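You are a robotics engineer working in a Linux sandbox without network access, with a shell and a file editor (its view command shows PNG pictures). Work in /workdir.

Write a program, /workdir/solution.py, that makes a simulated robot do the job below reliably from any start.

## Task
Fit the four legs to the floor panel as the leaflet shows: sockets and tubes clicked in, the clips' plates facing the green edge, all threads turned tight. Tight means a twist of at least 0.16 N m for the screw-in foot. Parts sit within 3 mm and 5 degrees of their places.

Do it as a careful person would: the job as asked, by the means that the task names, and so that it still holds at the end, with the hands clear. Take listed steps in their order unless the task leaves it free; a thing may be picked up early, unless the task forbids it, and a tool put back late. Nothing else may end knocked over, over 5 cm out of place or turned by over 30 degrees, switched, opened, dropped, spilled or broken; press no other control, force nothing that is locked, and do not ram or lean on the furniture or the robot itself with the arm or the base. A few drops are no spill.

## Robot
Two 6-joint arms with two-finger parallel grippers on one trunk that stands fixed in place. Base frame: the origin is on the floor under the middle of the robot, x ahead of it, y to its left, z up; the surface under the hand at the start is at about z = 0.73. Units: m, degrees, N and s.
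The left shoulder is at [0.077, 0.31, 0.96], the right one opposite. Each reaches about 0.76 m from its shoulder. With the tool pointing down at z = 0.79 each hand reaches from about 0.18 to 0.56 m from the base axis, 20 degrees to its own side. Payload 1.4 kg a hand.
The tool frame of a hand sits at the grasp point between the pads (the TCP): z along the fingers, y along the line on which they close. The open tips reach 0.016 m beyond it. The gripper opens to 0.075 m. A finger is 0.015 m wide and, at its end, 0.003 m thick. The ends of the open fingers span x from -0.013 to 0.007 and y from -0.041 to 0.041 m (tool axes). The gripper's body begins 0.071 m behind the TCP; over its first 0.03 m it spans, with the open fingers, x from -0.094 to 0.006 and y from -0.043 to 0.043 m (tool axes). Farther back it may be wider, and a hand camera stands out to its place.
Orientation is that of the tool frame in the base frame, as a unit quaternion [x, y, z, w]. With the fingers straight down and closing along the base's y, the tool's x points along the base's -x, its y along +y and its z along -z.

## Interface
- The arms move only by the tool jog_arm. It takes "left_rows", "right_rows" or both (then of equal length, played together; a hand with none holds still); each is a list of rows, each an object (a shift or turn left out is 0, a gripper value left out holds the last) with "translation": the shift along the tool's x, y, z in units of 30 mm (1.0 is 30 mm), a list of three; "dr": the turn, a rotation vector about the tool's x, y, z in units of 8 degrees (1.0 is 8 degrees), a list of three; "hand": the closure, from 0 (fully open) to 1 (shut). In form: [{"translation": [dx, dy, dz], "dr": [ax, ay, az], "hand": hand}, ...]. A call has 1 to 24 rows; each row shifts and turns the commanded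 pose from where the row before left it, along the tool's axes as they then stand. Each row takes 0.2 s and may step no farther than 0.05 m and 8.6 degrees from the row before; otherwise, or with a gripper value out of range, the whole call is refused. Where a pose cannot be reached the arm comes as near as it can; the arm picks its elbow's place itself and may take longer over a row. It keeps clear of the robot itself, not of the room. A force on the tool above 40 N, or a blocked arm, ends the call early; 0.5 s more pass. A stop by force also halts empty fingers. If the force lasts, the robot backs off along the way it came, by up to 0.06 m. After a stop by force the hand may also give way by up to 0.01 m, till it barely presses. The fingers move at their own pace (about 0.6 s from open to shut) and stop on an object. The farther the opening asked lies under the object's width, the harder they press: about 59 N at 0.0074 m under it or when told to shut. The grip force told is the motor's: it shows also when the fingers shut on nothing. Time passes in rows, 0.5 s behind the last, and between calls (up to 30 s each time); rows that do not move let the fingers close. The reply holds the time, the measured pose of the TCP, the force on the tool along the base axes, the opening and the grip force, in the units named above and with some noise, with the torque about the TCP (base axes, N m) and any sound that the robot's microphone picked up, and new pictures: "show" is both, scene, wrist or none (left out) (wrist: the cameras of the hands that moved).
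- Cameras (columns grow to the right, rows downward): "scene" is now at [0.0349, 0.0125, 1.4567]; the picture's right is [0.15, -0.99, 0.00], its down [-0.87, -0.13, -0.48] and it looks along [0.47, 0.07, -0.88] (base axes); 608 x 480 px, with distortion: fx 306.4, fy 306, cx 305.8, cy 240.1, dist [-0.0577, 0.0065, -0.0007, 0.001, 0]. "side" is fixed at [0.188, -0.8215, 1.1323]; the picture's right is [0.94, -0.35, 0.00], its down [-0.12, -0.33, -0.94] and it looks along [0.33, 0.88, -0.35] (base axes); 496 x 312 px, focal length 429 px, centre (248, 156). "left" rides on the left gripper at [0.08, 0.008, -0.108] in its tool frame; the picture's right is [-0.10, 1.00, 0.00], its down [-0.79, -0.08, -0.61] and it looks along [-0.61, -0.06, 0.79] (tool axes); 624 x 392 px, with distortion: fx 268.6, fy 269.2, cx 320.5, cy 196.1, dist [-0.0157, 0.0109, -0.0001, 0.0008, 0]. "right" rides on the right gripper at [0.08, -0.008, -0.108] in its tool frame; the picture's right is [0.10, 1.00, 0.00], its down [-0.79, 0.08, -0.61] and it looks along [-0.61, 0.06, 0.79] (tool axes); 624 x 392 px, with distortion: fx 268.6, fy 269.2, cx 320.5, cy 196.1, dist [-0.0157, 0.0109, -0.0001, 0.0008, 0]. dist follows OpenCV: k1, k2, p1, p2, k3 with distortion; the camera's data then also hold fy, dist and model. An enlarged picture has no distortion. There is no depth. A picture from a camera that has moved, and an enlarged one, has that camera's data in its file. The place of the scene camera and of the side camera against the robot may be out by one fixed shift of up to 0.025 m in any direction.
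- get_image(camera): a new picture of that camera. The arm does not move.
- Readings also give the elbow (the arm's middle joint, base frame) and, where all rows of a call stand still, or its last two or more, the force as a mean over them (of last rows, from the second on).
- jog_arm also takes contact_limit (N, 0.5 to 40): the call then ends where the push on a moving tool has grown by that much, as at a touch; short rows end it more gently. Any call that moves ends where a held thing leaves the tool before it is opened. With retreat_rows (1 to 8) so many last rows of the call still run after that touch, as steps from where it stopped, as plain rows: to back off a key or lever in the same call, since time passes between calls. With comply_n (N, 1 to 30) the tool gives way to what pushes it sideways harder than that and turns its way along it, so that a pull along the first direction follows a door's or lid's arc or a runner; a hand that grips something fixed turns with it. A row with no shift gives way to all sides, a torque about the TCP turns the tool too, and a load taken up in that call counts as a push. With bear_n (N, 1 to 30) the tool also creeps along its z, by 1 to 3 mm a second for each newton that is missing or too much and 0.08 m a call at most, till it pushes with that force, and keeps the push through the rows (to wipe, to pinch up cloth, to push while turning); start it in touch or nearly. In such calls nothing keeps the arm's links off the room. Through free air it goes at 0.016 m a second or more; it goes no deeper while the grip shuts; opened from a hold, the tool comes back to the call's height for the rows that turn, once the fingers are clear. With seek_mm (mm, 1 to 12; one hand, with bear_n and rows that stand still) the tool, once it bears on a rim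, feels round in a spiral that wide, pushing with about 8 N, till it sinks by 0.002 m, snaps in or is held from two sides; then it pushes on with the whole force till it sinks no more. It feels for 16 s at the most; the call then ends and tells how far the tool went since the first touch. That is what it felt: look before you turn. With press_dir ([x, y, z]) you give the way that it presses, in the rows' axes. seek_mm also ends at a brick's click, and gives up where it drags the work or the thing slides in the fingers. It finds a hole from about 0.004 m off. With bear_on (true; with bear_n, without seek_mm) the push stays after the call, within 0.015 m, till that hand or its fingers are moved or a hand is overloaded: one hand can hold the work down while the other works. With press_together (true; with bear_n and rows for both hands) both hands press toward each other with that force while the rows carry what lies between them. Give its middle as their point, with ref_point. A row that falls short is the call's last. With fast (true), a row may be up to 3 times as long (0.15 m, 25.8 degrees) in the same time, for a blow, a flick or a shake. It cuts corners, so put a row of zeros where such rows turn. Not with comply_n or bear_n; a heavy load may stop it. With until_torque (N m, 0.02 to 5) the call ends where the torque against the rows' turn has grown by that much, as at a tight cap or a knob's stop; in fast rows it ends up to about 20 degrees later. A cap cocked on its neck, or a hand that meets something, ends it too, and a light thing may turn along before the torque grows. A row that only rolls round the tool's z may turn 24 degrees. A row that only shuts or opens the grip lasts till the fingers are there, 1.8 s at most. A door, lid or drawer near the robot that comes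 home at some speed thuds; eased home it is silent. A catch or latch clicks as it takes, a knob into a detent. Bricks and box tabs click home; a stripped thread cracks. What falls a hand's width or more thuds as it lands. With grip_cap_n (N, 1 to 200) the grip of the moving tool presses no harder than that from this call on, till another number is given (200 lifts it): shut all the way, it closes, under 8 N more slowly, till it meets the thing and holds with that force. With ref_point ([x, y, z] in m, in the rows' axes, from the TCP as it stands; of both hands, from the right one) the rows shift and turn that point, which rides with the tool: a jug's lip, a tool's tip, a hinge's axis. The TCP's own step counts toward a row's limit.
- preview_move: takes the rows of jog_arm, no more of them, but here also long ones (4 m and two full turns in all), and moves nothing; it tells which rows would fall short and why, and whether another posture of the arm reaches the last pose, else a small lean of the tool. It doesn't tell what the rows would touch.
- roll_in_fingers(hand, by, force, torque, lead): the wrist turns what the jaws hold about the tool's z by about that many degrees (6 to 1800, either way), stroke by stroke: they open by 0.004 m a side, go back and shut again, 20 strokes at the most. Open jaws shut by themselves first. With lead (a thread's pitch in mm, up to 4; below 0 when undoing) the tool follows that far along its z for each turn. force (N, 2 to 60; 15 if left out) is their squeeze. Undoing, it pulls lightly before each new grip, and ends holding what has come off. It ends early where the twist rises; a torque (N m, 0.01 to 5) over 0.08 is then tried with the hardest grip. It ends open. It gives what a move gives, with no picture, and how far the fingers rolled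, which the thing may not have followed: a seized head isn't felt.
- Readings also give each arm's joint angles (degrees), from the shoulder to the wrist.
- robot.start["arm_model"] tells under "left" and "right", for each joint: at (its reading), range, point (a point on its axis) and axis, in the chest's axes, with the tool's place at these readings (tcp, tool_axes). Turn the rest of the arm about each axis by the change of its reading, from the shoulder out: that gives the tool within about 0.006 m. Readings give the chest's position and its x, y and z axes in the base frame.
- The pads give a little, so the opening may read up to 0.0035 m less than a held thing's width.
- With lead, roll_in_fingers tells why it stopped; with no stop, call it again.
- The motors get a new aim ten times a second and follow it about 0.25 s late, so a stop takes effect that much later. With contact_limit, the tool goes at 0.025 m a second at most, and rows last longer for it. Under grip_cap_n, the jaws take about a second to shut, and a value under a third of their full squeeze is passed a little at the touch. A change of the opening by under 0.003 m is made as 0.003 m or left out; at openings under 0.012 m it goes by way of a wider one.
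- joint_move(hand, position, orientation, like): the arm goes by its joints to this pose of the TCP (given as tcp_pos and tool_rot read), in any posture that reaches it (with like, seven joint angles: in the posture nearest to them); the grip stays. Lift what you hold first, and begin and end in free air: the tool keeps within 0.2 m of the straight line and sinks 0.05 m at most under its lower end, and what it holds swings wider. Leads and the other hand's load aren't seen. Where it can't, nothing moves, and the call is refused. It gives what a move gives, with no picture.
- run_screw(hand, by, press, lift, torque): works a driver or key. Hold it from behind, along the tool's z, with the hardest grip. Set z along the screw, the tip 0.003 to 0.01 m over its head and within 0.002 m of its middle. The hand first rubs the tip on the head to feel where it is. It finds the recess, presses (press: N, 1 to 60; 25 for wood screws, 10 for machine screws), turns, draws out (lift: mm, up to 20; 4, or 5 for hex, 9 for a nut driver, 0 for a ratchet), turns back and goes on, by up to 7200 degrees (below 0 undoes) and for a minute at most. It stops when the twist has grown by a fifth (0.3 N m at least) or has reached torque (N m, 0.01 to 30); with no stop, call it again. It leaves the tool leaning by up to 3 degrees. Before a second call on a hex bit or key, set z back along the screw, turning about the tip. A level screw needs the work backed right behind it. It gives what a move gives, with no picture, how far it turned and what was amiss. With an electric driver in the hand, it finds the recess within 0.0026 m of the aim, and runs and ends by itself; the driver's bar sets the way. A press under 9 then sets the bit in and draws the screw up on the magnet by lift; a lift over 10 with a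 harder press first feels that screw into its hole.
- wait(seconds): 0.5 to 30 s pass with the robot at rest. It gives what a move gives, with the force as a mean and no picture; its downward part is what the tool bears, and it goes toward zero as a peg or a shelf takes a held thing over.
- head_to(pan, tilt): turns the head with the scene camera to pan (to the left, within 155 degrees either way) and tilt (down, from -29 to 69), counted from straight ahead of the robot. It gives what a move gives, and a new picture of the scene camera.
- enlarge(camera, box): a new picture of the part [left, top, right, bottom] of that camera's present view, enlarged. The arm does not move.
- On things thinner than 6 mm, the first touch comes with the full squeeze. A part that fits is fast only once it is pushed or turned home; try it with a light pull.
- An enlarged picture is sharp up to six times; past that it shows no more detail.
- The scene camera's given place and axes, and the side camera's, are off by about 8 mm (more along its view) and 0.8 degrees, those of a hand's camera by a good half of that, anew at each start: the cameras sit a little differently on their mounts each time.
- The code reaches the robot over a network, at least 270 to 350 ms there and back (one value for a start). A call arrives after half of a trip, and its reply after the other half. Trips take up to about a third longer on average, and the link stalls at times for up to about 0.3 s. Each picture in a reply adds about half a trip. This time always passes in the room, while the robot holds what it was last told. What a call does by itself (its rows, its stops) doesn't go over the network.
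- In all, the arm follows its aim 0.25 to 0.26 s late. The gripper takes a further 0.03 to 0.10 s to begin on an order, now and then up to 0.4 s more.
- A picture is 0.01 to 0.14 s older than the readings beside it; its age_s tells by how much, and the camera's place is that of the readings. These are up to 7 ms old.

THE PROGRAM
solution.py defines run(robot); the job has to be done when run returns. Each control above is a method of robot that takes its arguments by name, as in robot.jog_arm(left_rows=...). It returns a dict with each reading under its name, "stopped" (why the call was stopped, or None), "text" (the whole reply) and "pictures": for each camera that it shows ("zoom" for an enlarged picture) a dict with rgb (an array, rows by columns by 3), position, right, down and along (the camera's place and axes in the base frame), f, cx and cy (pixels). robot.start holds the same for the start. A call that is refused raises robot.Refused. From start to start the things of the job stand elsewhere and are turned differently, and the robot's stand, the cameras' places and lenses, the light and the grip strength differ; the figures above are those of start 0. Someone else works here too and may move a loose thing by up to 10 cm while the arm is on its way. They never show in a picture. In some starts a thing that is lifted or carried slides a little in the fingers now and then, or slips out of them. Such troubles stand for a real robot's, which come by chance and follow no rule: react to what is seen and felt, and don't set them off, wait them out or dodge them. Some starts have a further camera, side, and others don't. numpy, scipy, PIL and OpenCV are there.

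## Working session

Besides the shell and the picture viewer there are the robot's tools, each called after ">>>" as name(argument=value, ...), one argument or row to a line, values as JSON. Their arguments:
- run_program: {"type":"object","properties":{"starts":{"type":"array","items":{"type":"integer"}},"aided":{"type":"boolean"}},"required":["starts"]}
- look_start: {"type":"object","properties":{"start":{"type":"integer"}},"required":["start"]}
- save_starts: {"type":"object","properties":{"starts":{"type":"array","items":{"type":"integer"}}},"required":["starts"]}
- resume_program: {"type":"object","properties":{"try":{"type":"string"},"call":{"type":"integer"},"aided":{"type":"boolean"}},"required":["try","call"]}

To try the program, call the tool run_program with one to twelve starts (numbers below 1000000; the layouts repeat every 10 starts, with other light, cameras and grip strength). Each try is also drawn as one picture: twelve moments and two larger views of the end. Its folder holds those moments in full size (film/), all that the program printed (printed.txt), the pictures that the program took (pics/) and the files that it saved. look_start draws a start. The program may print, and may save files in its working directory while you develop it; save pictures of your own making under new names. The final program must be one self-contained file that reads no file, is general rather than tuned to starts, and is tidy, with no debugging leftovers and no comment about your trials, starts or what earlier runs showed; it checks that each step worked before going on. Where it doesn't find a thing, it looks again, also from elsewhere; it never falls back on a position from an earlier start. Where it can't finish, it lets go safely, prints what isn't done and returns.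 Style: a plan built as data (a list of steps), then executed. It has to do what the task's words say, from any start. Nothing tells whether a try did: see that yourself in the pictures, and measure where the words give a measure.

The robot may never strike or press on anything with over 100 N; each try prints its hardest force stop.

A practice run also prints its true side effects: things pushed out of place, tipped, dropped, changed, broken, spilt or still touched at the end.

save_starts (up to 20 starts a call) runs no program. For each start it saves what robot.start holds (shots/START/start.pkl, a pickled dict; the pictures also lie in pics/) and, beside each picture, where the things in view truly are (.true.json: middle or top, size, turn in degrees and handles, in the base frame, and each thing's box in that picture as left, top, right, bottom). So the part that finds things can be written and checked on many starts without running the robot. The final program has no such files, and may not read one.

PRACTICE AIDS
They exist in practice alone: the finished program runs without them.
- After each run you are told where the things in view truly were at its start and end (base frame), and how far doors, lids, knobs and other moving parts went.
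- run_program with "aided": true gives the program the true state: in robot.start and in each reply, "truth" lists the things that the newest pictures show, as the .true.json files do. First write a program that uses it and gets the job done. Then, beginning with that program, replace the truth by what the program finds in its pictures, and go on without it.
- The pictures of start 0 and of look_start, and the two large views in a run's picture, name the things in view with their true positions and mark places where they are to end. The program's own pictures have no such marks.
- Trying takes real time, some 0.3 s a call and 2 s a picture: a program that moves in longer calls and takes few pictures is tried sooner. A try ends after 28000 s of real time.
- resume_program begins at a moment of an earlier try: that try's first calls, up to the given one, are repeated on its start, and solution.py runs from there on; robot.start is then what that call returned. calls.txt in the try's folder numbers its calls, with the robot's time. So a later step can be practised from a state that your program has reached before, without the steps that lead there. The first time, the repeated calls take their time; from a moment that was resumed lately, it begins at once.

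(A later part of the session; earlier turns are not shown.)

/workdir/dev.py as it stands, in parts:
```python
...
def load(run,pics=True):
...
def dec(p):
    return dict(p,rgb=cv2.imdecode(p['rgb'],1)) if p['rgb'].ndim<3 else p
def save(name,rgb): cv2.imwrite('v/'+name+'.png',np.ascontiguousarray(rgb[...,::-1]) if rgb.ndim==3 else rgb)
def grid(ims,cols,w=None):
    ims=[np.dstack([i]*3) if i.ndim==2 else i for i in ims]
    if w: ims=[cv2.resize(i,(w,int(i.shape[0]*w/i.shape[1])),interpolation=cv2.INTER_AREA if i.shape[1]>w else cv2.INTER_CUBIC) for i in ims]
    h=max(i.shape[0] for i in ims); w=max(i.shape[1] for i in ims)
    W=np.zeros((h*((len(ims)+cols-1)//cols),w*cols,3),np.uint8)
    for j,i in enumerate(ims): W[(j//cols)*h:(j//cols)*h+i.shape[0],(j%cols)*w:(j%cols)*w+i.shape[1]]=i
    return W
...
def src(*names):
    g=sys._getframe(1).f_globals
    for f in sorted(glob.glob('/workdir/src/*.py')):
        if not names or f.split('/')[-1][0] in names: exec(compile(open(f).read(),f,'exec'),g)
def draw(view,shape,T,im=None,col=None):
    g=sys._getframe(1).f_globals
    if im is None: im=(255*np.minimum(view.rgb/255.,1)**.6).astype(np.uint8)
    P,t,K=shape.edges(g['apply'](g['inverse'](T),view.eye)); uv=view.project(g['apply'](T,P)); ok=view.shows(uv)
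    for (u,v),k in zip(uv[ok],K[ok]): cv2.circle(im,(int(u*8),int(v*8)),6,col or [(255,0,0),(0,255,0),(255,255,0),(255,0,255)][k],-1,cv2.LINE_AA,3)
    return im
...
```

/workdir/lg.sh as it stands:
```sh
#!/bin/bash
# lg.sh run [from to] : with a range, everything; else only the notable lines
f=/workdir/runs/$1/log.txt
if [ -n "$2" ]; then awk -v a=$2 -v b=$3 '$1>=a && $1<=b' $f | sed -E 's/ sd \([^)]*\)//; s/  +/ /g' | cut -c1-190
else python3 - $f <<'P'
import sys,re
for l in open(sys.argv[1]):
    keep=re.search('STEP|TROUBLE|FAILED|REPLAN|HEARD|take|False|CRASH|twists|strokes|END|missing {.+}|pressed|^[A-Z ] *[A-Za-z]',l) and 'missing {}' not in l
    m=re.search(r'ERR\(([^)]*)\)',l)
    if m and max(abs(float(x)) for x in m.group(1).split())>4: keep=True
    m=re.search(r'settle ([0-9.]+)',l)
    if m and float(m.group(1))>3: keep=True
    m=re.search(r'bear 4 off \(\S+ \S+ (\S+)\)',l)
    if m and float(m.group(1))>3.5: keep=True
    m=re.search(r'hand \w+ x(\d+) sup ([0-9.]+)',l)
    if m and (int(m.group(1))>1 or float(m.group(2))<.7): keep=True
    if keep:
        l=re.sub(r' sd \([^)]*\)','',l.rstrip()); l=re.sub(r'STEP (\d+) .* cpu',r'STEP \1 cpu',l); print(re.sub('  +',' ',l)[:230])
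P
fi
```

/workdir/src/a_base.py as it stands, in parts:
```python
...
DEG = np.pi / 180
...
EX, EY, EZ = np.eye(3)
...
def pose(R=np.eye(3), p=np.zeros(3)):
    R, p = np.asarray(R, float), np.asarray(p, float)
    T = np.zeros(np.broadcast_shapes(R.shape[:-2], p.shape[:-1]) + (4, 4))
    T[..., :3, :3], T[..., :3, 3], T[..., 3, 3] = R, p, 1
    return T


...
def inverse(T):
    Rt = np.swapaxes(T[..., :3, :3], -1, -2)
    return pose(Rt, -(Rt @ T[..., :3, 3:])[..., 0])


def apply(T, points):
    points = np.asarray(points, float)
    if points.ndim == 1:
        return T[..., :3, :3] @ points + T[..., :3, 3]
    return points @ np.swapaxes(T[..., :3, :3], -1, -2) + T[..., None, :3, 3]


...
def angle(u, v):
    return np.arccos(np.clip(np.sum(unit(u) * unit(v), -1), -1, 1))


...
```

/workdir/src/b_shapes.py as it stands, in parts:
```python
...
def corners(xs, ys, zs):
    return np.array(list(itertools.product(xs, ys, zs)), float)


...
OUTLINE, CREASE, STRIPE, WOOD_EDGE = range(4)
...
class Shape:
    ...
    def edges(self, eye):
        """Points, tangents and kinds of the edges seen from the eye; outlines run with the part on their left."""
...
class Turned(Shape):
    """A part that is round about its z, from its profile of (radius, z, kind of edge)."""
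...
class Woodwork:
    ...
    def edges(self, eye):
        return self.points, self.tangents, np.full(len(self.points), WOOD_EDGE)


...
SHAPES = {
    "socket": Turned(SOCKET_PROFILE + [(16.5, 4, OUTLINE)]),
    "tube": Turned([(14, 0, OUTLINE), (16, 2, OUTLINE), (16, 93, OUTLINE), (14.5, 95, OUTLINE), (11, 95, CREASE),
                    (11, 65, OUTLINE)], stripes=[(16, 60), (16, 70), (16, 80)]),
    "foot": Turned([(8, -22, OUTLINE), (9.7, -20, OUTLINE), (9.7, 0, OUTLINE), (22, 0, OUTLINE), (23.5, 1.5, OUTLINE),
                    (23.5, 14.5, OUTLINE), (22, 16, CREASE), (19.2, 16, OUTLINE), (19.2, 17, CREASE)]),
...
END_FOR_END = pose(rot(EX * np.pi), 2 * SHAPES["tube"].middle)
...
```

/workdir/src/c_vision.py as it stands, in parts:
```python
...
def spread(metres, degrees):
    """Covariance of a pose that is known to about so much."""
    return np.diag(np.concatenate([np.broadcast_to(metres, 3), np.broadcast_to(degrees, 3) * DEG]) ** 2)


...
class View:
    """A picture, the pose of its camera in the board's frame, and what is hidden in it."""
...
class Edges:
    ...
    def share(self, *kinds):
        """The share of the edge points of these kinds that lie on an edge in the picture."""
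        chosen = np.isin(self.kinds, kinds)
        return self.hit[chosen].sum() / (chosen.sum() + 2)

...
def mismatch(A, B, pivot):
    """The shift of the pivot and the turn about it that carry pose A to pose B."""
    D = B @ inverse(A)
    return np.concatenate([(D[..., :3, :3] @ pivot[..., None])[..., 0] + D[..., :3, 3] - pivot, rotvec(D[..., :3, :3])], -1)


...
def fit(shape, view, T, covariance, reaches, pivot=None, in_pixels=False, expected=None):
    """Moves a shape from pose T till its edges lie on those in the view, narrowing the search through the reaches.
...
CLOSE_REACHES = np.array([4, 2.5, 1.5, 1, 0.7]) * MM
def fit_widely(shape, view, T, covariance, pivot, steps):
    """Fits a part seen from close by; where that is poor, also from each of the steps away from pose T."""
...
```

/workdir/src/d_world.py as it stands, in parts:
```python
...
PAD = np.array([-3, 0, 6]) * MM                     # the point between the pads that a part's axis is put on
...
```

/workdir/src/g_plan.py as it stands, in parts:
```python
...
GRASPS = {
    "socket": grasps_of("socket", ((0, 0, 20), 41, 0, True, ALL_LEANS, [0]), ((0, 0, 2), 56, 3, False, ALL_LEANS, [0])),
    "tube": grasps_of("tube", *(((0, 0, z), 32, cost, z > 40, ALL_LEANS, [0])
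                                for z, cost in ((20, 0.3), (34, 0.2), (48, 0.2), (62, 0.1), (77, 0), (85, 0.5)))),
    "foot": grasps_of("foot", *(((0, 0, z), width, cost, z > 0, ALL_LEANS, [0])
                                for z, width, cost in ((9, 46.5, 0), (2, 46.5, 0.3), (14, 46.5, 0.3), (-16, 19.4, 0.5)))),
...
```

```bash
cd /workdir; grep -l "can't take that pose" runs/*/log.txt; cat > t5.py <<'E'
import sys
from dev import *
src()
old=SHAPES['tube']
new=Turned([(14, 0, OUTLINE), (16, 2, OUTLINE), (16, 93, OUTLINE), (14.5, 95, OUTLINE), (11.8, 95, CREASE), (10.4, 93.5, OUTLINE), (10.4, 69.5, CREASE)], stripes=[(16, 60), (16, 70), (16, 80)])
ims=[]
for run in sys.argv[1:]:
    L=load(run,False); last=None
    for n,nm,k,r in L:
        if nm=='enlarge': last=r['pictures']['zoom']
        if nm=='note' and r['kind']=='tube':
            v=View(dec(last),r['camera']); v.hidden=np.unpackbits(r['hidden'])[:v.hidden.size].reshape(v.hidden.shape)
            T=r['pose']; eye=apply(inverse(T),v.eye)-old.middle; a=angle(eye,EZ)/DEG
            cov=spread([0.003,0.001,0.003],[1.5,5,3]) if k['tag']=='hand' else spread([0.003,0.003,0.002],[3,3,10])
            out=[]
            for sh in (old,new):
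                f=fit(sh,v,T,cov,CLOSE_REACHES[2:]); t=fit(sh,v,f.pose@END_FOR_END,cov,CLOSE_REACHES[2:])
                out.append('%.2f c%.2f/%d s%.2f/%d flip %.2f (%.2f)'%(f.edges.support,f.edges.share(CREASE),(f.edges.kinds==CREASE).sum(),f.edges.share(STRIPE),(f.edges.kinds==STRIPE).sum(),t.edges.share(CREASE,STRIPE),f.edges.share(CREASE,STRIPE)))
            print(run[-2:],n,k['tag'],'view %3.0f'%a,' | '.join(out),'%.1f'%(angle(T[:3,2],f.pose[:3,2])/DEG))
            if a<35: ims.append(draw(v,new,f.pose))
if ims: save('a',grid(ims[:6],3,520))
E
export OMP_NUM_THREADS=1 OPENBLAS_NUM_THREADS=1; python t5.py 022_start17 022_start15 022_start19 | cut -c1-150
```

```text
runs/020_start12/log.txt
17 197 sight view  40 0.67 c0.75/18 s0.76/36 flip 0.11 (0.79) | 0.69 c0.90/19 s0.76/36 flip 0.11 (0.84) 0.7
17 204 hand view  45 0.94 c0.80/18 s0.92/23 flip 0.00 (0.91) | 0.95 c0.84/17 s0.92/23 flip 0.00 (0.93) 0.0
17 211 hand view  45 0.90 c0.80/18 s0.92/24 flip 0.03 (0.91) | 0.91 c0.84/17 s0.92/24 flip 0.03 (0.93) 0.1
17 231 sight view  61 0.87 c0.58/17 s0.94/30 flip 0.06 (0.84) | 0.89 c0.72/16 s0.94/30 flip 0.06 (0.90) 0.1
17 241 hand view  68 0.88 c0.44/7 s0.93/25 flip 0.00 (0.85) | 0.87 c0.33/7 s0.93/25 flip 0.00 (0.82) 0.3
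17 248 hand view  69 0.80 c0.44/7 s0.93/25 flip 0.00 (0.85) | 0.80 c0.44/7 s0.93/25 flip 0.00 (0.85) 1.2
17 265 sight view 105 0.92 c0.00/0 s0.74/32 flip 0.00 (0.74) | 0.92 c0.00/0 s0.74/32 flip 0.00 (0.74) 0.0
17 272 hand view 115 0.93 c0.00/0 s0.75/18 flip 0.00 (0.75) | 0.93 c0.00/0 s0.75/18 flip 0.00 (0.75) 0.0
17 282 sight view  71 0.91 c0.70/8 s0.82/38 flip 0.03 (0.83) | 0.92 c0.80/8 s0.82/38 flip 0.03 (0.85) 0.0
17 291 hand view  77 0.81 c0.40/3 s0.93/26 flip 0.00 (0.90) | 0.81 c0.50/2 s0.93/26 flip 0.00 (0.93) 0.1
17 295 hand view  77 0.76 c0.60/3 s0.89/26 flip 0.00 (0.90) | 0.77 c0.50/2 s0.89/26 flip 0.00 (0.90) 0.3
17 306 sight view  22 0.60 c0.40/18 s0.06/30 flip 0.03 (0.20) | 0.60 c0.44/25 s0.06/30 flip 0.03 (0.25) 0.0
17 308 sight view  17 0.45 c0.40/18 s0.00/30 flip 0.06 (0.16) | 0.40 c0.14/27 s0.00/30 flip 0.03 (0.07) 0.3
17 326 sight view 158 0.62 c0.00/0 s0.09/30 flip 0.20 (0.09) | 0.62 c0.00/0 s0.09/30 flip 0.28 (0.09) 0.2
17 336 hand view 177 0.82 c0.00/0 s0.00/0 flip 0.24 (0.00) | 0.82 c0.00/0 s0.00/0 flip 0.06 (0.00) 0.1
17 349 sight view  72 0.90 c0.33/7 s0.85/38 flip 0.00 (0.79) | 0.91 c0.50/8 s0.85/38 flip 0.00 (0.81) 0.0
17 351 sight view  65 0.86 c0.50/16 s0.87/36 flip 0.00 (0.78) | 0.89 c0.75/14 s0.87/36 flip 0.00 (0.87) 0.0
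17 360 hand view  70 0.91 c0.00/0 s0.87/28 flip 0.00 (0.87) | 0.91 c0.00/0 s0.87/28 flip 0.00 (0.87) 0.2
17 365 hand view  70 0.87 c0.00/0 s0.87/28 flip 0.00 (0.87) | 0.87 c0.00/0 s0.87/28 flip 0.00 (0.87) 0.0
17 372 hand view  70 0.90 c0.00/0 s0.86/27 flip 0.00 (0.86) | 0.91 c0.00/0 s0.87/28 flip 0.00 (0.87) 0.1
17 378 hand view  70 0.86 c0.00/0 s0.83/28 flip 0.00 (0.83) | 0.86 c0.00/0 s0.83/28 flip 0.00 (0.83) 0.0
17 388 hand view  70 0.95 c0.00/0 s0.90/28 flip 0.00 (0.90) | 0.95 c0.00/0 s0.90/28 flip 0.00 (0.90) 0.1
17 392 hand view  70 0.87 c0.00/0 s0.87/28 flip 0.00 (0.87) | 0.87 c0.00/0 s0.87/28 flip 0.00 (0.87) 0.0
17 402 hand view  70 0.93 c0.00/0 s0.83/28 flip 0.00 (0.83) | 0.93 c0.00/0 s0.83/28 flip 0.00 (0.83) 0.0
17 406 hand view  70 0.88 c0.00/0 s0.87/28 flip 0.00 (0.87) | 0.88 c0.00/0 s0.87/28 flip 0.00 (0.87) 0.1
17 437 sight view  32 0.86 c0.65/18 s0.84/30 flip 0.38 (0.80) | 0.87 c0.79/22 s0.84/30 flip 0.41 (0.85) 0.1
15 151 sight view  87 0.80 c0.00/5 s0.94/32 flip 0.11 (0.82) | 0.80 c0.00/3 s0.94/32 flip 0.11 (0.86) 0.5
15 159 hand view  92 0.88 c0.00/0 s0.89/26 flip 0.08 (0.89) | 0.86 c0.00/2 s0.89/26 flip 0.08 (0.83) 0.0
15 166 hand view  92 0.91 c0.00/0 s0.86/26 flip 0.08 (0.86) | 0.89 c0.00/2 s0.86/26 flip 0.08 (0.80) 0.1
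15 187 sight view  32 0.89 c0.65/18 s0.79/32 flip 0.03 (0.77) | 0.92 c0.83/22 s0.79/32 flip 0.03 (0.84) 0.1
15 197 hand view  25 0.79 c0.40/18 s0.79/22 flip 0.14 (0.64) | 0.83 c0.69/24 s0.79/22 flip 0.14 (0.77) 0.1
15 209 sight view  40 0.90 c0.75/18 s0.88/30 flip 0.00 (0.86) | 0.92 c0.90/19 s0.88/30 flip 0.00 (0.92) 0.3
15 218 hand view  47 0.94 c0.90/18 s0.85/25 flip 0.03 (0.91) | 0.93 c0.86/19 s0.85/25 flip 0.03 (0.89) 0.1
15 225 hand view  47 0.94 c0.80/18 s0.85/25 flip 0.03 (0.87) | 0.95 c0.86/19 s0.85/25 flip 0.03 (0.89) 0.0
15 237 sight view 124 0.86 c0.00/0 s0.66/30 flip 0.12 (0.66) | 0.86 c0.00/0 s0.66/30 flip 0.18 (0.66) 0.1
15 247 hand view 132 0.88 c0.00/0 s0.59/25 flip 0.00 (0.59) | 0.88 c0.00/0 s0.59/25 flip 0.02 (0.59) 0.1
15 260 sight view   9 0.76 c0.80/18 s0.54/22 flip 0.38 (0.69) | 0.79 c0.90/29 s0.52/23 flip 0.38 (0.76) 0.3
15 263 sight view  75 0.92 c0.00/0 s0.87/36 flip 0.03 (0.87) | 0.92 c0.00/0 s0.87/36 flip 0.03 (0.87) 0.1
15 272 hand view  84 0.87 c0.00/0 s0.92/23 flip 0.02 (0.92) | 0.85 c0.33/4 s0.92/23 flip 0.02 (0.86) 0.1
15 278 hand view  82 0.89 c0.33/4 s0.88/24 flip 0.02 (0.83) | 0.89 c0.40/3 s0.92/24 flip 0.02 (0.90) 0.5
15 299 sight view 133 0.85 c0.00/0 s0.66/33 flip 0.08 (0.66) | 0.85 c0.00/0 s0.66/33 flip 0.18 (0.66) 0.0
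15 308 hand view 145 0.83 c0.00/0 s0.60/28 flip 0.02 (0.60) | 0.83 c0.00/0 s0.60/28 flip 0.02 (0.60) 0.0
15 321 sight view   8 0.81 c0.85/18 s0.68/20 flip 0.87 (0.80) | 0.84 c0.91/30 s0.68/20 flip 0.75 (0.85) 0.9
15 329 hand view   7 0.92 c0.88/14 s0.00/1 flip 0.00 (0.82) | 0.75 c0.62/27 s0.20/3 flip 0.00 (0.59) 0.3
15 332 hand view   6 0.95 c0.88/14 s0.50/2 flip 0.00 (0.89) | 0.79 c0.65/29 s0.67/4 flip 0.38 (0.69) 0.4
15 335 hand view   7 0.86 c0.87/13 s0.67/10 flip 0.00 (0.84) | 0.75 c0.61/26 s0.50/4 flip 0.00 (0.62) 0.8
15 345 hand view   7 0.94 c0.87/13 s0.50/2 flip 0.00 (0.88) | 0.81 c0.70/28 s0.57/5 flip 0.25 (0.71) 1.5
15 352 hand view   7 0.88 c0.86/12 s0.43/5 flip 0.00 (0.79) | 0.76 c0.64/26 s0.33/4 flip 0.00 (0.62) 0.5
15 363 hand view   6 0.92 c0.88/14 s0.40/3 flip 0.00 (0.84) | 0.77 c0.62/27 s0.50/4 flip 0.00 (0.64) 0.7
15 370 hand view   7 0.90 c0.88/14 s0.56/7 flip 0.00 (0.83) | 0.69 c0.55/27 s0.17/4 flip 0.00 (0.52) 0.7
15 379 hand view   8 0.94 c0.88/14 s0.80/13 flip 0.00 (0.90) | 0.72 c0.52/25 s0.64/12 flip 0.00 (0.59) 0.0
15 384 hand view   7 0.90 c0.88/14 s0.57/5 flip 0.00 (0.86) | 0.80 c0.65/29 s0.71/5 flip 0.00 (0.69) 0.8
15 394 hand view   8 0.87 c0.88/14 s0.79/12 flip 0.43 (0.89) | 0.71 c0.56/25 s0.71/12 flip 0.43 (0.64) 0.4
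15 398 hand view   9 0.81 c0.88/14 s0.44/16 flip 0.09 (0.69) | 0.66 c0.50/24 s0.44/16 flip 0.09 (0.50) 0.4
15 408 hand view  10 0.74 c0.81/14 s0.32/17 flip 0.12 (0.58) | 0.65 c0.58/24 s0.32/17 flip 0.12 (0.49) 0.2
15 413 hand view   6 0.92 c0.81/14 s0.00/0 flip 0.40 (0.81) | 0.78 c0.63/28 s0.33/1 flip 0.40 (0.65) 0.2
15 425 hand view   7 0.86 c0.75/14 s0.64/9 flip 0.00 (0.76) | 0.76 c0.62/27 s0.00/1 flip 0.25 (0.60) 0.4
15 427 hand view   7 0.89 c0.81/14 s0.00/1 flip 0.00 (0.76) | 0.84 c0.73/28 s0.00/0 flip 0.00 (0.73) 0.2
15 449 sight view  24 0.87 c0.60/18 s0.81/30 flip 0.00 (0.76) | 0.87 c0.67/25 s0.81/30 flip 0.00 (0.77) 0.0
15 456 hand view  28 0.94 c0.79/17 s0.85/25 flip 0.07 (0.86) | 0.92 c0.74/21 s0.85/25 flip 0.07 (0.83) 0.1
15 463 hand view  28 0.92 c0.79/17 s0.81/25 flip 0.03 (0.84) | 0.89 c0.74/21 s0.81/25 flip 0.03 (0.81) 0.2
19 140 sight view  29 0.76 c0.35/18 s0.94/30 flip 0.19 (0.74) | 0.82 c0.92/23 s0.94/30 flip 0.19 (0.96) 0.8
19 149 hand view  21 0.79 c0.42/17 s0.58/24 flip 0.19 (0.53) | 0.87 c0.92/22 s0.54/26 flip 0.26 (0.74) 0.1
19 156 hand view  21 0.79 c0.56/16 s0.50/24 flip 0.19 (0.55) | 0.86 c0.92/22 s0.50/24 flip 0.19 (0.73) 0.3
19 168 sight view  93 0.76 c0.00/0 s0.94/30 flip 0.00 (0.94) | 0.75 c0.25/2 s0.94/30 flip 0.03 (0.91) 0.0
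19 175 hand view  99 0.92 c0.00/0 s0.84/23 flip 0.03 (0.84) | 0.92 c0.00/0 s0.84/23 flip 0.03 (0.84) 0.2
19 182 hand view  99 0.94 c0.00/0 s0.80/23 flip 0.00 (0.80) | 0.94 c0.00/0 s0.80/23 flip 0.08 (0.80) 0.1
19 196 sight view  33 0.88 c0.90/18 s0.84/30 flip 0.41 (0.90) | 0.88 c0.88/22 s0.84/30 flip 0.41 (0.89) 0.1
19 213 sight view  99 0.89 c0.00/0 s0.94/30 flip 0.00 (0.94) | 0.88 c0.00/2 s0.94/30 flip 0.00 (0.88) 0.1
19 222 hand view 109 0.83 c0.00/0 s0.59/27 flip 0.00 (0.59) | 0.83 c0.00/0 s0.59/27 flip 0.00 (0.59) 0.1
19 231 sight view  28 0.84 c0.70/18 s0.76/32 flip 0.00 (0.77) | 0.85 c0.88/24 s0.74/33 flip 0.00 (0.83) 0.0
19 239 hand view  33 0.95 c0.83/16 s0.86/26 flip 0.00 (0.89) | 0.95 c0.89/17 s0.86/26 flip 0.00 (0.91) 0.1
19 246 hand view  33 0.91 c0.83/16 s0.86/26 flip 0.06 (0.89) | 0.91 c0.80/18 s0.86/26 flip 0.06 (0.87) 0.0
19 263 sight view  69 0.80 c0.75/10 s0.92/36 flip 0.13 (0.92) | 0.82 c0.83/10 s0.92/36 flip 0.13 (0.94) 0.1
19 270 hand view  58 0.94 c0.79/17 s0.92/23 flip 0.00 (0.90) | 0.95 c0.82/15 s0.92/23 flip 0.00 (0.93) 0.1
19 280 sight view  65 0.92 c0.61/16 s0.94/30 flip 0.00 (0.85) | 0.94 c0.81/14 s0.94/30 flip 0.00 (0.93) 0.0
19 287 hand view  70 0.96 c0.50/6 s0.93/25 flip 0.00 (0.88) | 0.96 c0.50/6 s0.93/25 flip 0.00 (0.88) 0.7
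19 294 hand view  70 0.95 c0.62/6 s0.93/25 flip 0.00 (0.91) | 0.93 c0.38/6 s0.93/25 flip 0.00 (0.85) 0.1
```

View /workdir/v/a.png

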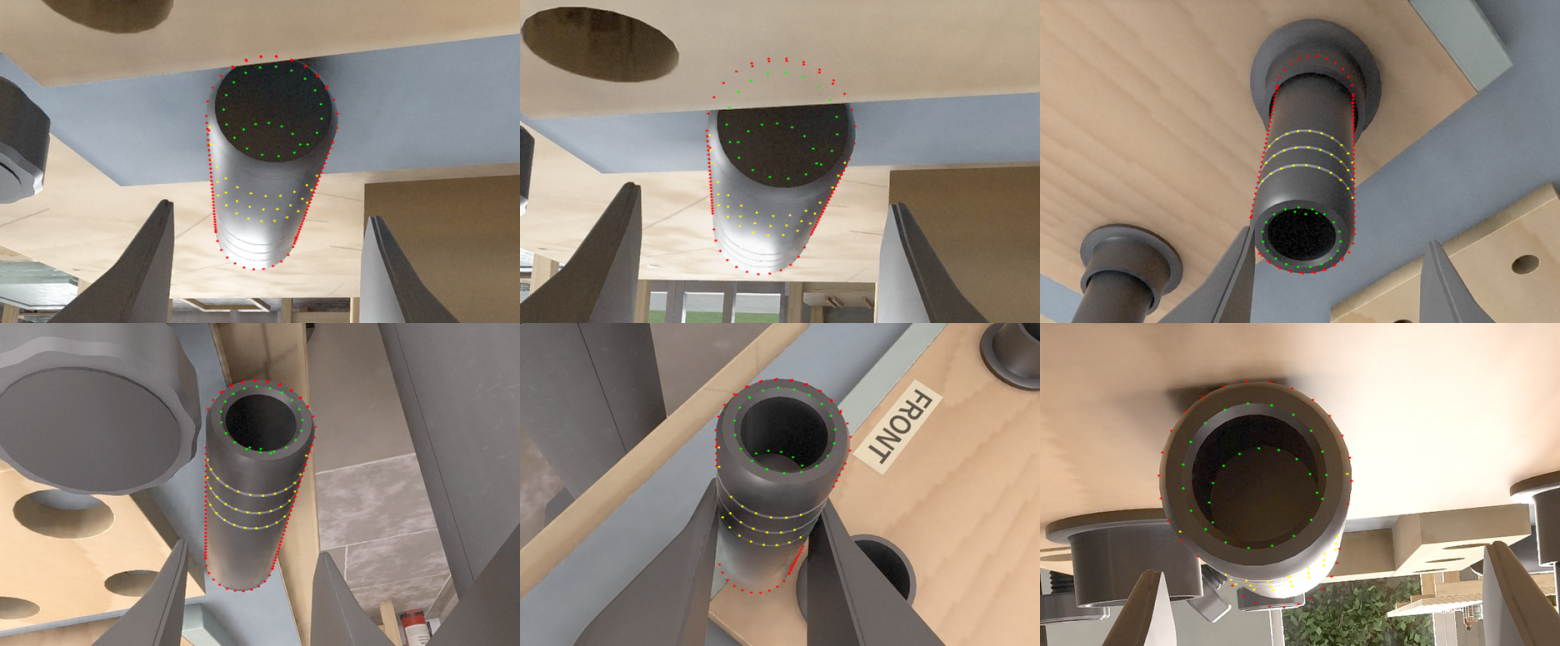

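```bash
cd /workdir; ./lg.sh 022_start15 318 450 | grep -v " fix " | head -60; ./lg.sh 020_start12 520 560
```

```text
 321 642 sight tube True x2 sup 0.74/68 o0.78 c0.68 slide 6.9 moved (-0.9 -8.2 0.6|-0.6 0.0 -0.9) ERR(0.1 -7.7 0.5) tilt 90.6/90
 325 649 settle 2.3 in 1 q3 112
 326 651 shut w 0.0305 off (-1.4 2.4 -0.4|-0.4 -0.4 0.6)
 329 658 hand tube x50 sup 0.92/34 o0.90 c0.82 moved (5.1 0.2 2.2|0.2 10.0 0.1) w 0.0305 ERR(1.0 8.8 1.4) tilt 9.1/1
 332 667 hand tube x1 sup 0.90/38 o0.91 c0.80 moved (-0.5 -0.2 0.3|0.1 -0.3 0.1) w 0.0305 ERR(-6.9 -4.7 0.2) tilt 0.4/10
 333 669 settle 0.4 in 0 q3 82
 335 670 hand tube x1 sup 0.78/39 o0.67 c0.82 moved (0.6 0.2 0.0|-0.1 1.3 -0.0) w 0.0305 ERR(-6.4 -4.1 0.2) tilt 1.0/9
 340 678 settle 0.3 in 5 q3 83
 342 682 bear 4 off (2.0 -0.6 19.8) turn 1.9 F [0.4, 1.5, 13.3] 
 343 685 bear 0 off (3.7 2.3 3.2) turn 1.1 F [0.3, 0.9, -3.0] 
 345 686 hand tube x1 sup 0.79/45 o0.73 c0.78 moved (-0.2 -0.2 0.1|-0.1 -0.1 -0.0) w 0.0305 ERR(-5.5 -4.4 0.6) tilt 0.7/10
 350 694 settle 0.5 in 4 q3 83
 352 695 hand tube x1 sup 0.85/38 o0.81 c0.81 moved (-0.3 -0.6 -0.2|1.0 -0.7 0.4) w 0.0305 ERR(-4.3 -4.4 -0.6) tilt 2.1/11
 357 703 settle 0.3 in 5 q3 81
 359 707 bear 4 off (-0.3 -1.2 19.0) turn 0.9 F [5.1, 1.7, 16.4] 
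 360 710 bear 0 off (3.1 3.0 -1.3) turn 0.7 F [1.1, -0.4, -2.8] 
 363 717 hand tube x1 sup 0.90/39 o0.86 c0.86 moved (-0.4 0.4 0.2|-0.2 -0.4 -0.1) w 0.0305 ERR(-1.5 7.0 -0.7) tilt 0.9/10
 368 725 settle 1.5 in 4 q3 81
 370 726 hand tube x1 sup 0.91/42 o0.86 c0.88 moved (0.6 0.0 -0.3|-0.1 0.6 -0.0) w 0.0305 ERR(2.5 8.5 0.1) tilt 1.0/11
 374 733 settle 0.3 in 4 q3 82
 376 737 bear 4 off (-0.3 -1.2 19.6) turn 0.5 F [-3.4, -2.0, 14.3] 
 377 740 bear 0 off (-0.5 -0.9 -1.0) turn 0.8 F [-0.3, -0.9, -4.0] 
 379 742 hand tube x1 sup 0.93/44 o0.90 c0.89 moved (0.2 0.2 0.4|-0.3 1.1 -0.1) w 0.0305 ERR(1.1 6.4 0.8) tilt 0.6/10
 382 746 settle 0.6 in 2 q3 82
 384 748 hand tube x1 sup 0.80/44 o0.62 c0.89 moved (-0.3 -0.3 -0.3|0.7 -1.1 0.3) w 0.0305 ERR(1.8 7.0 -0.6) tilt 1.3/11
 389 755 settle 2.6 in 5 q3 82
 391 759 bear 4 off (2.4 -1.5 19.5) turn 1.9 F [0.2, -3.9, 14.3] 
 392 762 bear 0 off (5.5 1.4 2.1) turn 0.9 F [-0.4, -1.2, -3.2] 
 394 764 hand tube x1 sup 0.89/43 o0.82 c0.88 moved (0.9 -0.1 -0.2|0.3 1.1 0.1) w 0.0305 ERR(2.2 8.8 1.2) tilt 1.5/10
 396 767 settle 0.8 in 1 q3 83
 398 768 hand tube x1 sup 0.77/50 o0.86 c0.66 moved (-0.2 -0.8 1.2|1.9 1.7 0.9) w 0.0305 ERR(-0.6 8.1 -0.6) tilt 1.5/12
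 403 776 settle 0.1 in 5 q3 87
 405 780 bear 4 off (1.6 -0.6 19.4) turn 1.4 F [-0.9, -1.7, 14.6] 
 406 783 bear 0 off (3.8 3.3 2.9) turn 1.0 F [0.1, -1.0, -2.9] 
 408 785 hand tube x1 sup 0.78/52 o0.91 c0.65 moved (0.3 0.1 0.4|-0.3 0.8 -0.1) w 0.0305 ERR(-0.3 9.2 -1.1) tilt 1.1/13
 411 790 settle 0.5 in 2 q3 83
 413 791 hand tube x50 sup 0.89/33 o0.86 c0.81 moved (-5.6 -0.1 -8.1|0.7 -21.7 0.6) w 0.0305 ERR(-1.6 -6.8 3.2) tilt 22.4/15
 418 800 settle 0.5 in 5 q3 66
 420 804 bear 4 off (-1.9 -1.4 18.7) turn 2.6 F [-2.4, -1.9, 13.2] 
 420 804 TROUBLE Trouble('the left arm cannot reach that far') line_to < bear < insert < carry_out < bring < click_in < f < execute
 425 810 hand tube x1 sup 0.83/40 o0.90 c0.70 moved (0.4 -0.2 -0.3|0.1 -0.5 -0.0) w 0.0305 ERR(-2.1 -6.6 0.7) tilt 1.5/11
 427 814 hand tube x1 sup 0.89/33 o0.90 c0.75 moved (0.2 -0.0 0.0|0.0 0.6 0.1) w 0.0305 ERR(-5.7 -5.4 -0.7) tilt 1.0/9
 431 821 bear 1 off (-0.9 0.2 0.3) turn 0.8 F [-0.7, 0.3, 4.9] 
 447 839 head 0 58 0.73/599 0.97/102 panel (0.0 -0.1) -0.0
 447 839 seated foot (-65.0 -100.0) -0.17 (-0.5 -0.3 -9.9|0.2 -0.6 -0.0)
 447 839 seated foot (85.1 99.9) -0.18 (-0.3 -0.1 -10.2|0.1 -0.3 -0.0)
 447 839 seated foot (85.0 -100.1) -0.20 (-0.4 -0.0 -10.2|0.1 -0.4 0.0)
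 447 839 seated clip (-65.0 -100.0) 0.38 (-0.1 -0.2 0.5|-0.4 0.6 126.0)
 447 839 seated tube (-64.9 100.0) -0.07 (0.2 -0.7 -0.5|-0.6 -0.4 0.0)
 447 839 found f0.88 f0.89 f0.88 c0.85 c0.77 f0.76 t0.90
 447 839 missing {}
 447 839 STEP 9 click in the tube of leg 4 cpu 43 rss 307
 447 839 move cost 10 to leg
 447 839 take tube (-100.5 128.2 804.2) t0 left h77 lean 0
 449 856 sight tube True x2 sup 0.88/146 o0.94 c0.72 slide 0.0 moved (1.6 -0.5 -0.3|0.1 0.6 0.0) ERR(1.1 -0.3 -0.1) tilt 0.5/0
 554 1078 twists 29:11 89:16 92:0 149:10 209:12 269:14 329:19 332:19 335:19 338:13 389:15 392:12 449:23 452:18 455:12 509:21 512:15 515:9 569:12 629:16 632:10 689:15 692:7 749:27 752:20 755:
 554 1078 TROUBLE Trouble("the right arm stopped: row 1 (row 1: the arm can't take that pose from this posture; short by 0.0 m and 4.0 degrees)") send < grasp < screw_in < f < execute
```

```bash
cd /workdir; cat > t6.py <<'E'
import sys
from dev import *
src()
old=SHAPES['tube']
new=Turned([(14, 0, OUTLINE), (16, 2, OUTLINE), (16, 93, OUTLINE), (14.5, 95, OUTLINE), (11.8, 95, CREASE), (10.4, 93.5, OUTLINE), (10.4, 69.5, CREASE)], stripes=[(16, 60), (16, 70), (16, 80)])
ims=[]; first=None
L=load('022_start15',False); last=None
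for n,nm,k,r in L:
    if nm=='enlarge': last=r['pictures']['zoom']
    if nm=='note' and r['kind']=='tube' and k['tag']=='hand' and 320<n<430:
        v=View(dec(last),r['camera']); v.hidden=np.unpackbits(r['hidden'])[:v.hidden.size].reshape(v.hidden.shape)
        if first is None: first=r['before']
        slides = [(x, 0, z, 0, turn * DEG, 0) for x, z, turn in corners((-0.006, 0, 0.006), (-0.006, 0, 0.006), range(-24, 25, 12))]
        out=[]
        for T in (first,r['pose']):
            f=fit_widely(new,v,T,spread([0.003,0.001,0.003],[1.5,5,3]),PAD,slides)
            out.append('%.2f/%d c%.2f %s'%(f.edges.support,len(f.edges.hit),f.edges.share(CREASE),np.round(mismatch(first,f.pose,PAD)*[1e3,1e3,1e3,57,57,57],1)))
            if T is first: ims.append(draw(v,new,f.pose))
        print(n,' | '.join(out))
save('a',grid(ims[:6],3,520))
for g in GRASPS['tube']:
    eye=apply(g.tool,np.array([.08,0,-.108]))-new.middle; a=angle(eye,EZ)/DEG
    if min(a,180-a)<20: print('h%d lean %d view %d'%(round(apply(g.tool,PAD)[2]*1e3),round(g.lean/DEG),a),end='; ')
E
export OMP_NUM_THREADS=1 OPENBLAS_NUM_THREADS=1; python t6.py
```

```text
329 0.96/46 c0.94 [1.2 0.1 0.7 0.2 0.7 0.2] | 0.73/50 c0.62 [ 5.   0.3  2.4 -0.   9.7 -0. ]
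332 0.96/45 c0.94 [ 0.7  0.2  1.3 -0.1  1.1 -0.1] | 0.71/50 c0.64 [ 4.9  0.1  2.7  0.2 10.3  0.1]
335 0.94/45 c0.91 [ 0.7  0.2  1.2 -0.   1.1 -0. ] | 0.74/56 c0.61 [ 4.8  0.5  3.  -0.7 10.8 -0.4]
345 0.96/45 c0.94 [0.8 0.1 0.9 0.  0.9 0. ] | 0.81/52 c0.70 [4.9 0.1 2.1 0.6 9.5 0.3]
352 0.94/46 c0.91 [0.7 0.  1.1 0.1 1.  0. ] | 0.80/52 c0.68 [ 5.2 -0.5  1.8  1.5  9.3  0.8]
363 0.96/45 c0.94 [ 0.6 -0.   1.1  0.3  0.9  0.2] | 0.96/46 c0.94 [ 0.8 -0.   0.8  0.3  0.8  0.2]
370 0.96/45 c0.94 [0.7 0.  1.1 0.4 0.9 0.3] | 0.73/50 c0.57 [ 4.7 -0.3  2.7  1.1 10.2  0.6]
379 0.96/45 c0.94 [0.9 0.1 0.7 0.2 0.7 0.2] | 0.79/56 c0.63 [ 5.1  0.1  3.   0.5 11.4  0.3]
384 0.96/45 c0.94 [0.7 0.2 1.  0.3 0.9 0.2] | 0.80/52 c0.65 [5.  0.1 1.9 0.6 9.4 0.3]
394 0.96/45 c0.94 [0.9 0.3 0.6 0.3 0.7 0.2] | 0.72/56 c0.63 [ 5.5 -0.4  2.6  1.7 11.4  1. ]
398 0.96/45 c0.94 [0.8 0.3 0.6 0.2 0.6 0.2] | 0.96/45 c0.94 [0.6 0.2 1.2 0.3 1.1 0.3]
408 0.83/45 c0.75 [0.7 0.3 0.8 0.3 0.6 0.2] | 0.89/45 c0.84 [0.6 0.2 1.1 0.4 0.8 0.4]
413 0.87/45 c0.81 [0.6 0.4 0.9 0.3 0.7 0.2] | 0.78/47 c0.63 [-1.5 -1.4 -2.5  3.1 -7.4  2.8]
425 0.96/45 c0.94 [1.2 0.3 0.  0.2 0.1 0.1] | 0.74/48 c0.62 [-0.5 -1.3 -4.   3.  -7.7  2.8]
427 0.94/45 c0.91 [1.2 0.4 0.2 0.  0.1 0. ] | 0.86/47 c0.77 [-0.6 -1.4 -3.1  3.  -7.3  2.8]
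h20 lean -50 view 17; h20 lean -45 view 11; h20 lean -40 view 4; h20 lean -35 view 1; h20 lean -30 view 7; h20 lean -25 view 13; h20 lean -20 view 19; h20 lean 130 view 168; h20 lean 140 view 176; h20 lean 150 view 174; h20 lean 160 view 166; h34 lean -50 view 15; h34 lean -45 view 9; h34 lean -40 view 4; h34 lean -35 view 1; h34 lean -30 view 6; h34 lean -25 view 12; h34 lean -20 view 17; h34 lean 130 view 167; h34 lean 140 view 176; h34 lean 150 view 174; h34 lean 160 view 165; h48 lean -55 view 18; h48 lean -50 view 13; h48 lean -45 view 8; h48 lean -40 view 3; h48 lean -35 view 1; h48 lean -30 view 6; h48 lean -25 view 11; h48 lean -20 view 16; h48 lean 130 view 166; h48 lean 140 view 176; h48 lean 150 view 173; h48 lean 160 view 163; h62 lean -55 view 17; h62 lean -50 view 12; h62 lean -45 view 8; h62 lean -40 view 3; h62 lean -35 view 0; h62 lean -30 view 5; h62 lean -25 view 10; h62 lean -20 view 14; h62 lean -15 view 19; h62 lean 130 view 164; h62 lean 140 view 175; h62 lean 150 view 173; h62 lean 160 view 162; h77 lean -60 view 19; h77 lean -55 view 15; h77 lean -50 view 11; h77 lean -45 view 7; h77 lean -40 view 3; h77 lean -35 view 0; h77 lean -30 view 5; h77 lean -25 view 9; h77 lean -20 view 13; h77 lean -15 view 17; h77 lean 130 view 162; h77 lean 140 view 175; h77 lean 150 view 172; h85 lean -60 view 18; h85 lean -55 view 14; h85 lean -50 view 11; h85 lean -45 view 7; h85 lean -40 view 3; h85 lean -35 view 0; h85 lean -30 view 4; h85 lean -25 view 8; h85 lean -20 view 12; h85 lean -15 view 16; h85 lean 130 view 161; h85 lean 140 view 174; h85 lean 150 view 171; 
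```

View /workdir/v/a.png

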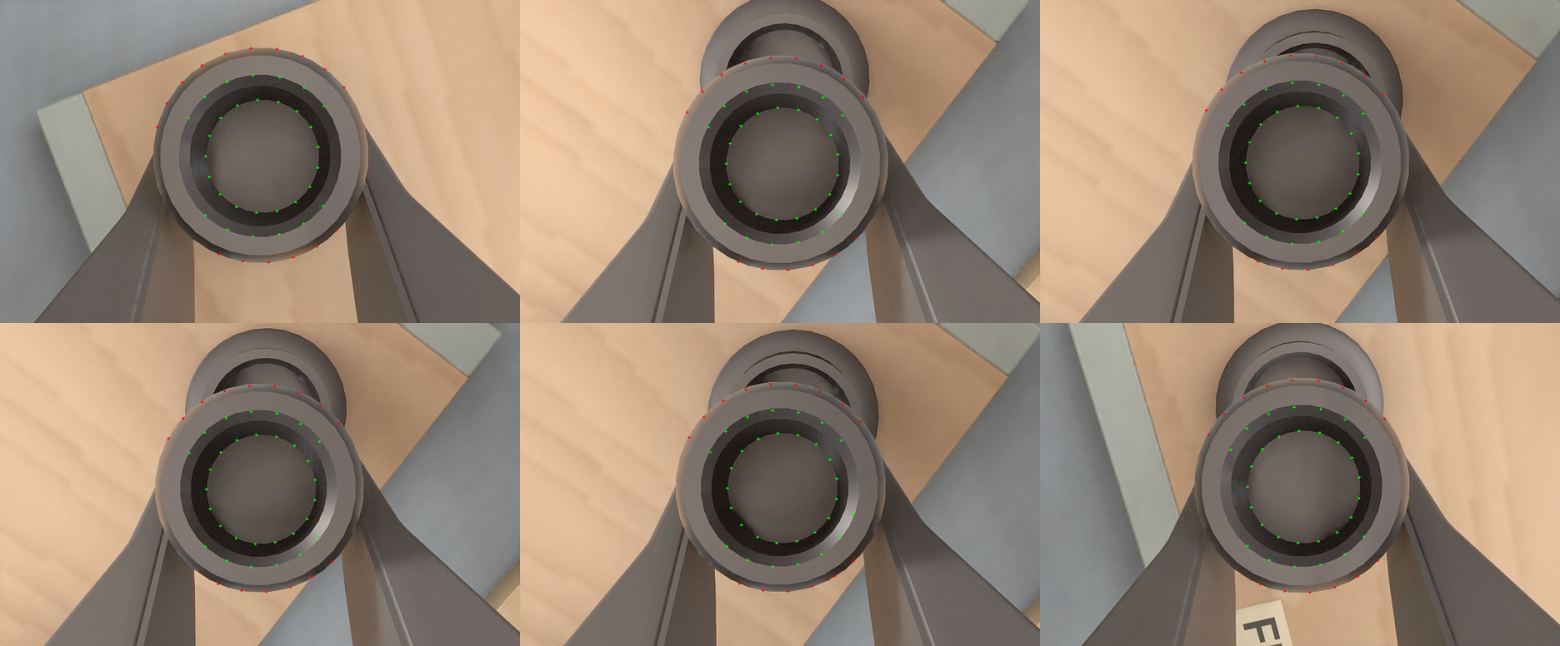

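```bash
cd /workdir; ./lg.sh 022_start17 300 352 | grep -v seated | cut -c1-170; cat tr.py; python tr.py 022_start17 290 panel,0,0 | head -40
```

```text
 300 576 push 18 snap
 301 578 pressed tube to 18 clicked True firmest 40
 304 584 STEP 9 click in the tube of leg 4 cpu 27 rss 273
 304 584 move cost 30 to (-70.0 232.5 769.0) t90
 304 584 take tube (159.6 -393.2 755.2) t90 right h34 lean 130
 305 589 fix r OK x1 0.75/62 0.00/0 surprise (0.5 3.4 -1.4|0.3 0.2 -0.0) panel (0.0 0.1) -0.0
 306 589 sight tube False x33 sup 0.64/146 o0.85 c0.20 slide 0.0 moved (-0.6 -2.8 0.1|-0.1 0.0 179.9) ERR(0.2 -0.4 0.3) tilt 89.9/90
 306 589 REPLAN
 306 589 move cost 23 to leg
 306 589 take tube (160.2 -390.4 755.3) t90 right h77 lean -45
 307 593 fix r OK x1 0.83/90 0.00/0 surprise (-0.7 -0.0 -1.0|0.4 -0.0 0.1) panel (0.0 0.1) -0.0
 308 593 sight tube False x33 sup 0.42/118 o0.64 c0.10 slide 0.0 moved (0.0 0.0 -0.0|0.0 0.0 0.0) ERR(0.2 -0.4 0.3) tilt 89.9/90
 308 593 found 
 308 593 missing {'tube': 1}
 308 593 TROUBLE Trouble('a tube is no longer where it was') stand_off < take < carry_out < bring < click_in < f < execute
 323 636 head 0 58 0.77/586 0.86/105 panel (-0.4 -0.1) -0.0
 323 636 found f0.88 c0.83 c0.86 f0.87 f0.82 f0.79 t0.77
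 323 636 missing {}
 323 636 STEP 9 click in the tube of leg 4 cpu 84 rss 305
 323 636 move cost 30 to (-70.0 232.5 769.0) t90
 323 636 take tube (160.4 -390.7 755.2) t90 right h34 lean 130
 325 657 fix r OK x1 0.75/67 0.00/0 surprise (-0.2 0.8 -0.4|0.2 0.1 -0.1) panel (-0.4 -0.1) -0.0
 326 657 sight tube True x33 sup 0.67/120 o0.86 c0.09 slide 0.0 moved (0.2 0.3 0.2|0.1 0.4 -0.2) ERR(0.6 -0.4 0.4) tilt 90.2/90
 329 663 settle 2.1 in 2 q3 81
 332 668 shut w 0.0306 off (-1.6 0.7 -0.8|0.0 -0.2 -0.2)
 336 680 hand tube x50 sup 0.82/20 o0.82 c0.00 moved (9.0 -0.0 2.4|0.0 23.2 0.0) w 0.0306 ERR(-0.3 -4.9 -12.5) tilt 113.4/90
 336 680 fix r OK x1 0.96/141 0.00/0 surprise (1.3 -1.5 -0.2|-0.4 0.1 -0.2) panel (-0.4 -0.1) -0.0
 339 687 settle 12.6 in 2 q3 93
 340 688 bear 1 off (4.2 -13.0 5.5) turn 5.5 F [-8.1, -12.5, 18.6] 
 344 696 move cost 16 to leg
 344 696 take tube (-64.3 265.5 769.0) t90 left h77 lean 50
 348 714 fix l OK x1 0.88/118 0.00/0 surprise (0.2 0.6 -1.5|0.2 -0.8 0.1) panel (-0.4 -0.1) -0.0
 349 714 sight tube False x33 sup 0.91/146 o0.94 c0.81 slide 1.9 moved (0.7 10.4 0.4|0.4 -0.0 -2.9) ERR(-1.1 0.9 0.3) tilt 89.6/90
 349 714 REPLAN
 349 714 move cost 16 to leg
 349 714 take tube (-64.1 275.9 769.3) t90 left h77 lean 45
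 350 717 fix l OK x1 0.92/122 0.00/0 surprise (-0.6 -2.4 -2.4|0.1 -0.0 -0.2) panel (-0.4 -0.1) -0.0
 351 717 sight tube True x2 sup 0.88/148 o0.90 c0.81 slide 0.0 moved (-0.0 -1.1 -1.7|-0.4 0.0 0.1) ERR(-1.1 -0.2 -1.4) tilt 90.0/90
from dev import *
# tr.py run name x y : how the thing nearest to board place (x,y in mm) moved
run=sys.argv[1]; s=int(run.split('start')[1])%10; O=np.array([PANELS[s][0]-.001,PANELS[s][1],0]); L=load(run,False); off=int(sys.argv[2])
for spec in sys.argv[3:]:
    name,x,y=spec.split(','); last=None; out=[]
    for n,nm,k,r in L:
        if r.get('truth') and r.get('pictures'):
            ts=[t for t in r['truth'] if name in t['name'] and np.hypot(*((np.array(t['centre'])-O)[:2]*1e3-[float(x),float(y)]))<25]
            if ts:
                t=ts[0]; cur=(tuple(((np.array(t['centre'])-O)*1e3).round().astype(int).tolist()),t['yaw'],t.get('tilt'))
                if cur!=last: out.append('%d:%s y%d t%s'%(n+off*(n<0),' '.join(map(str,cur[0])),cur[1],cur[2])); last=cur
    print(spec,' | '.join(out))
panel,0,0 15:1 0 748 y-90 t0 | 348:-3 -7 748 y-87 t0 | 656:-4 -7 748 y-88 t0 | 674:-5 -7 748 y-88 t0 | 773:-4 -7 748 y-88 t0
```

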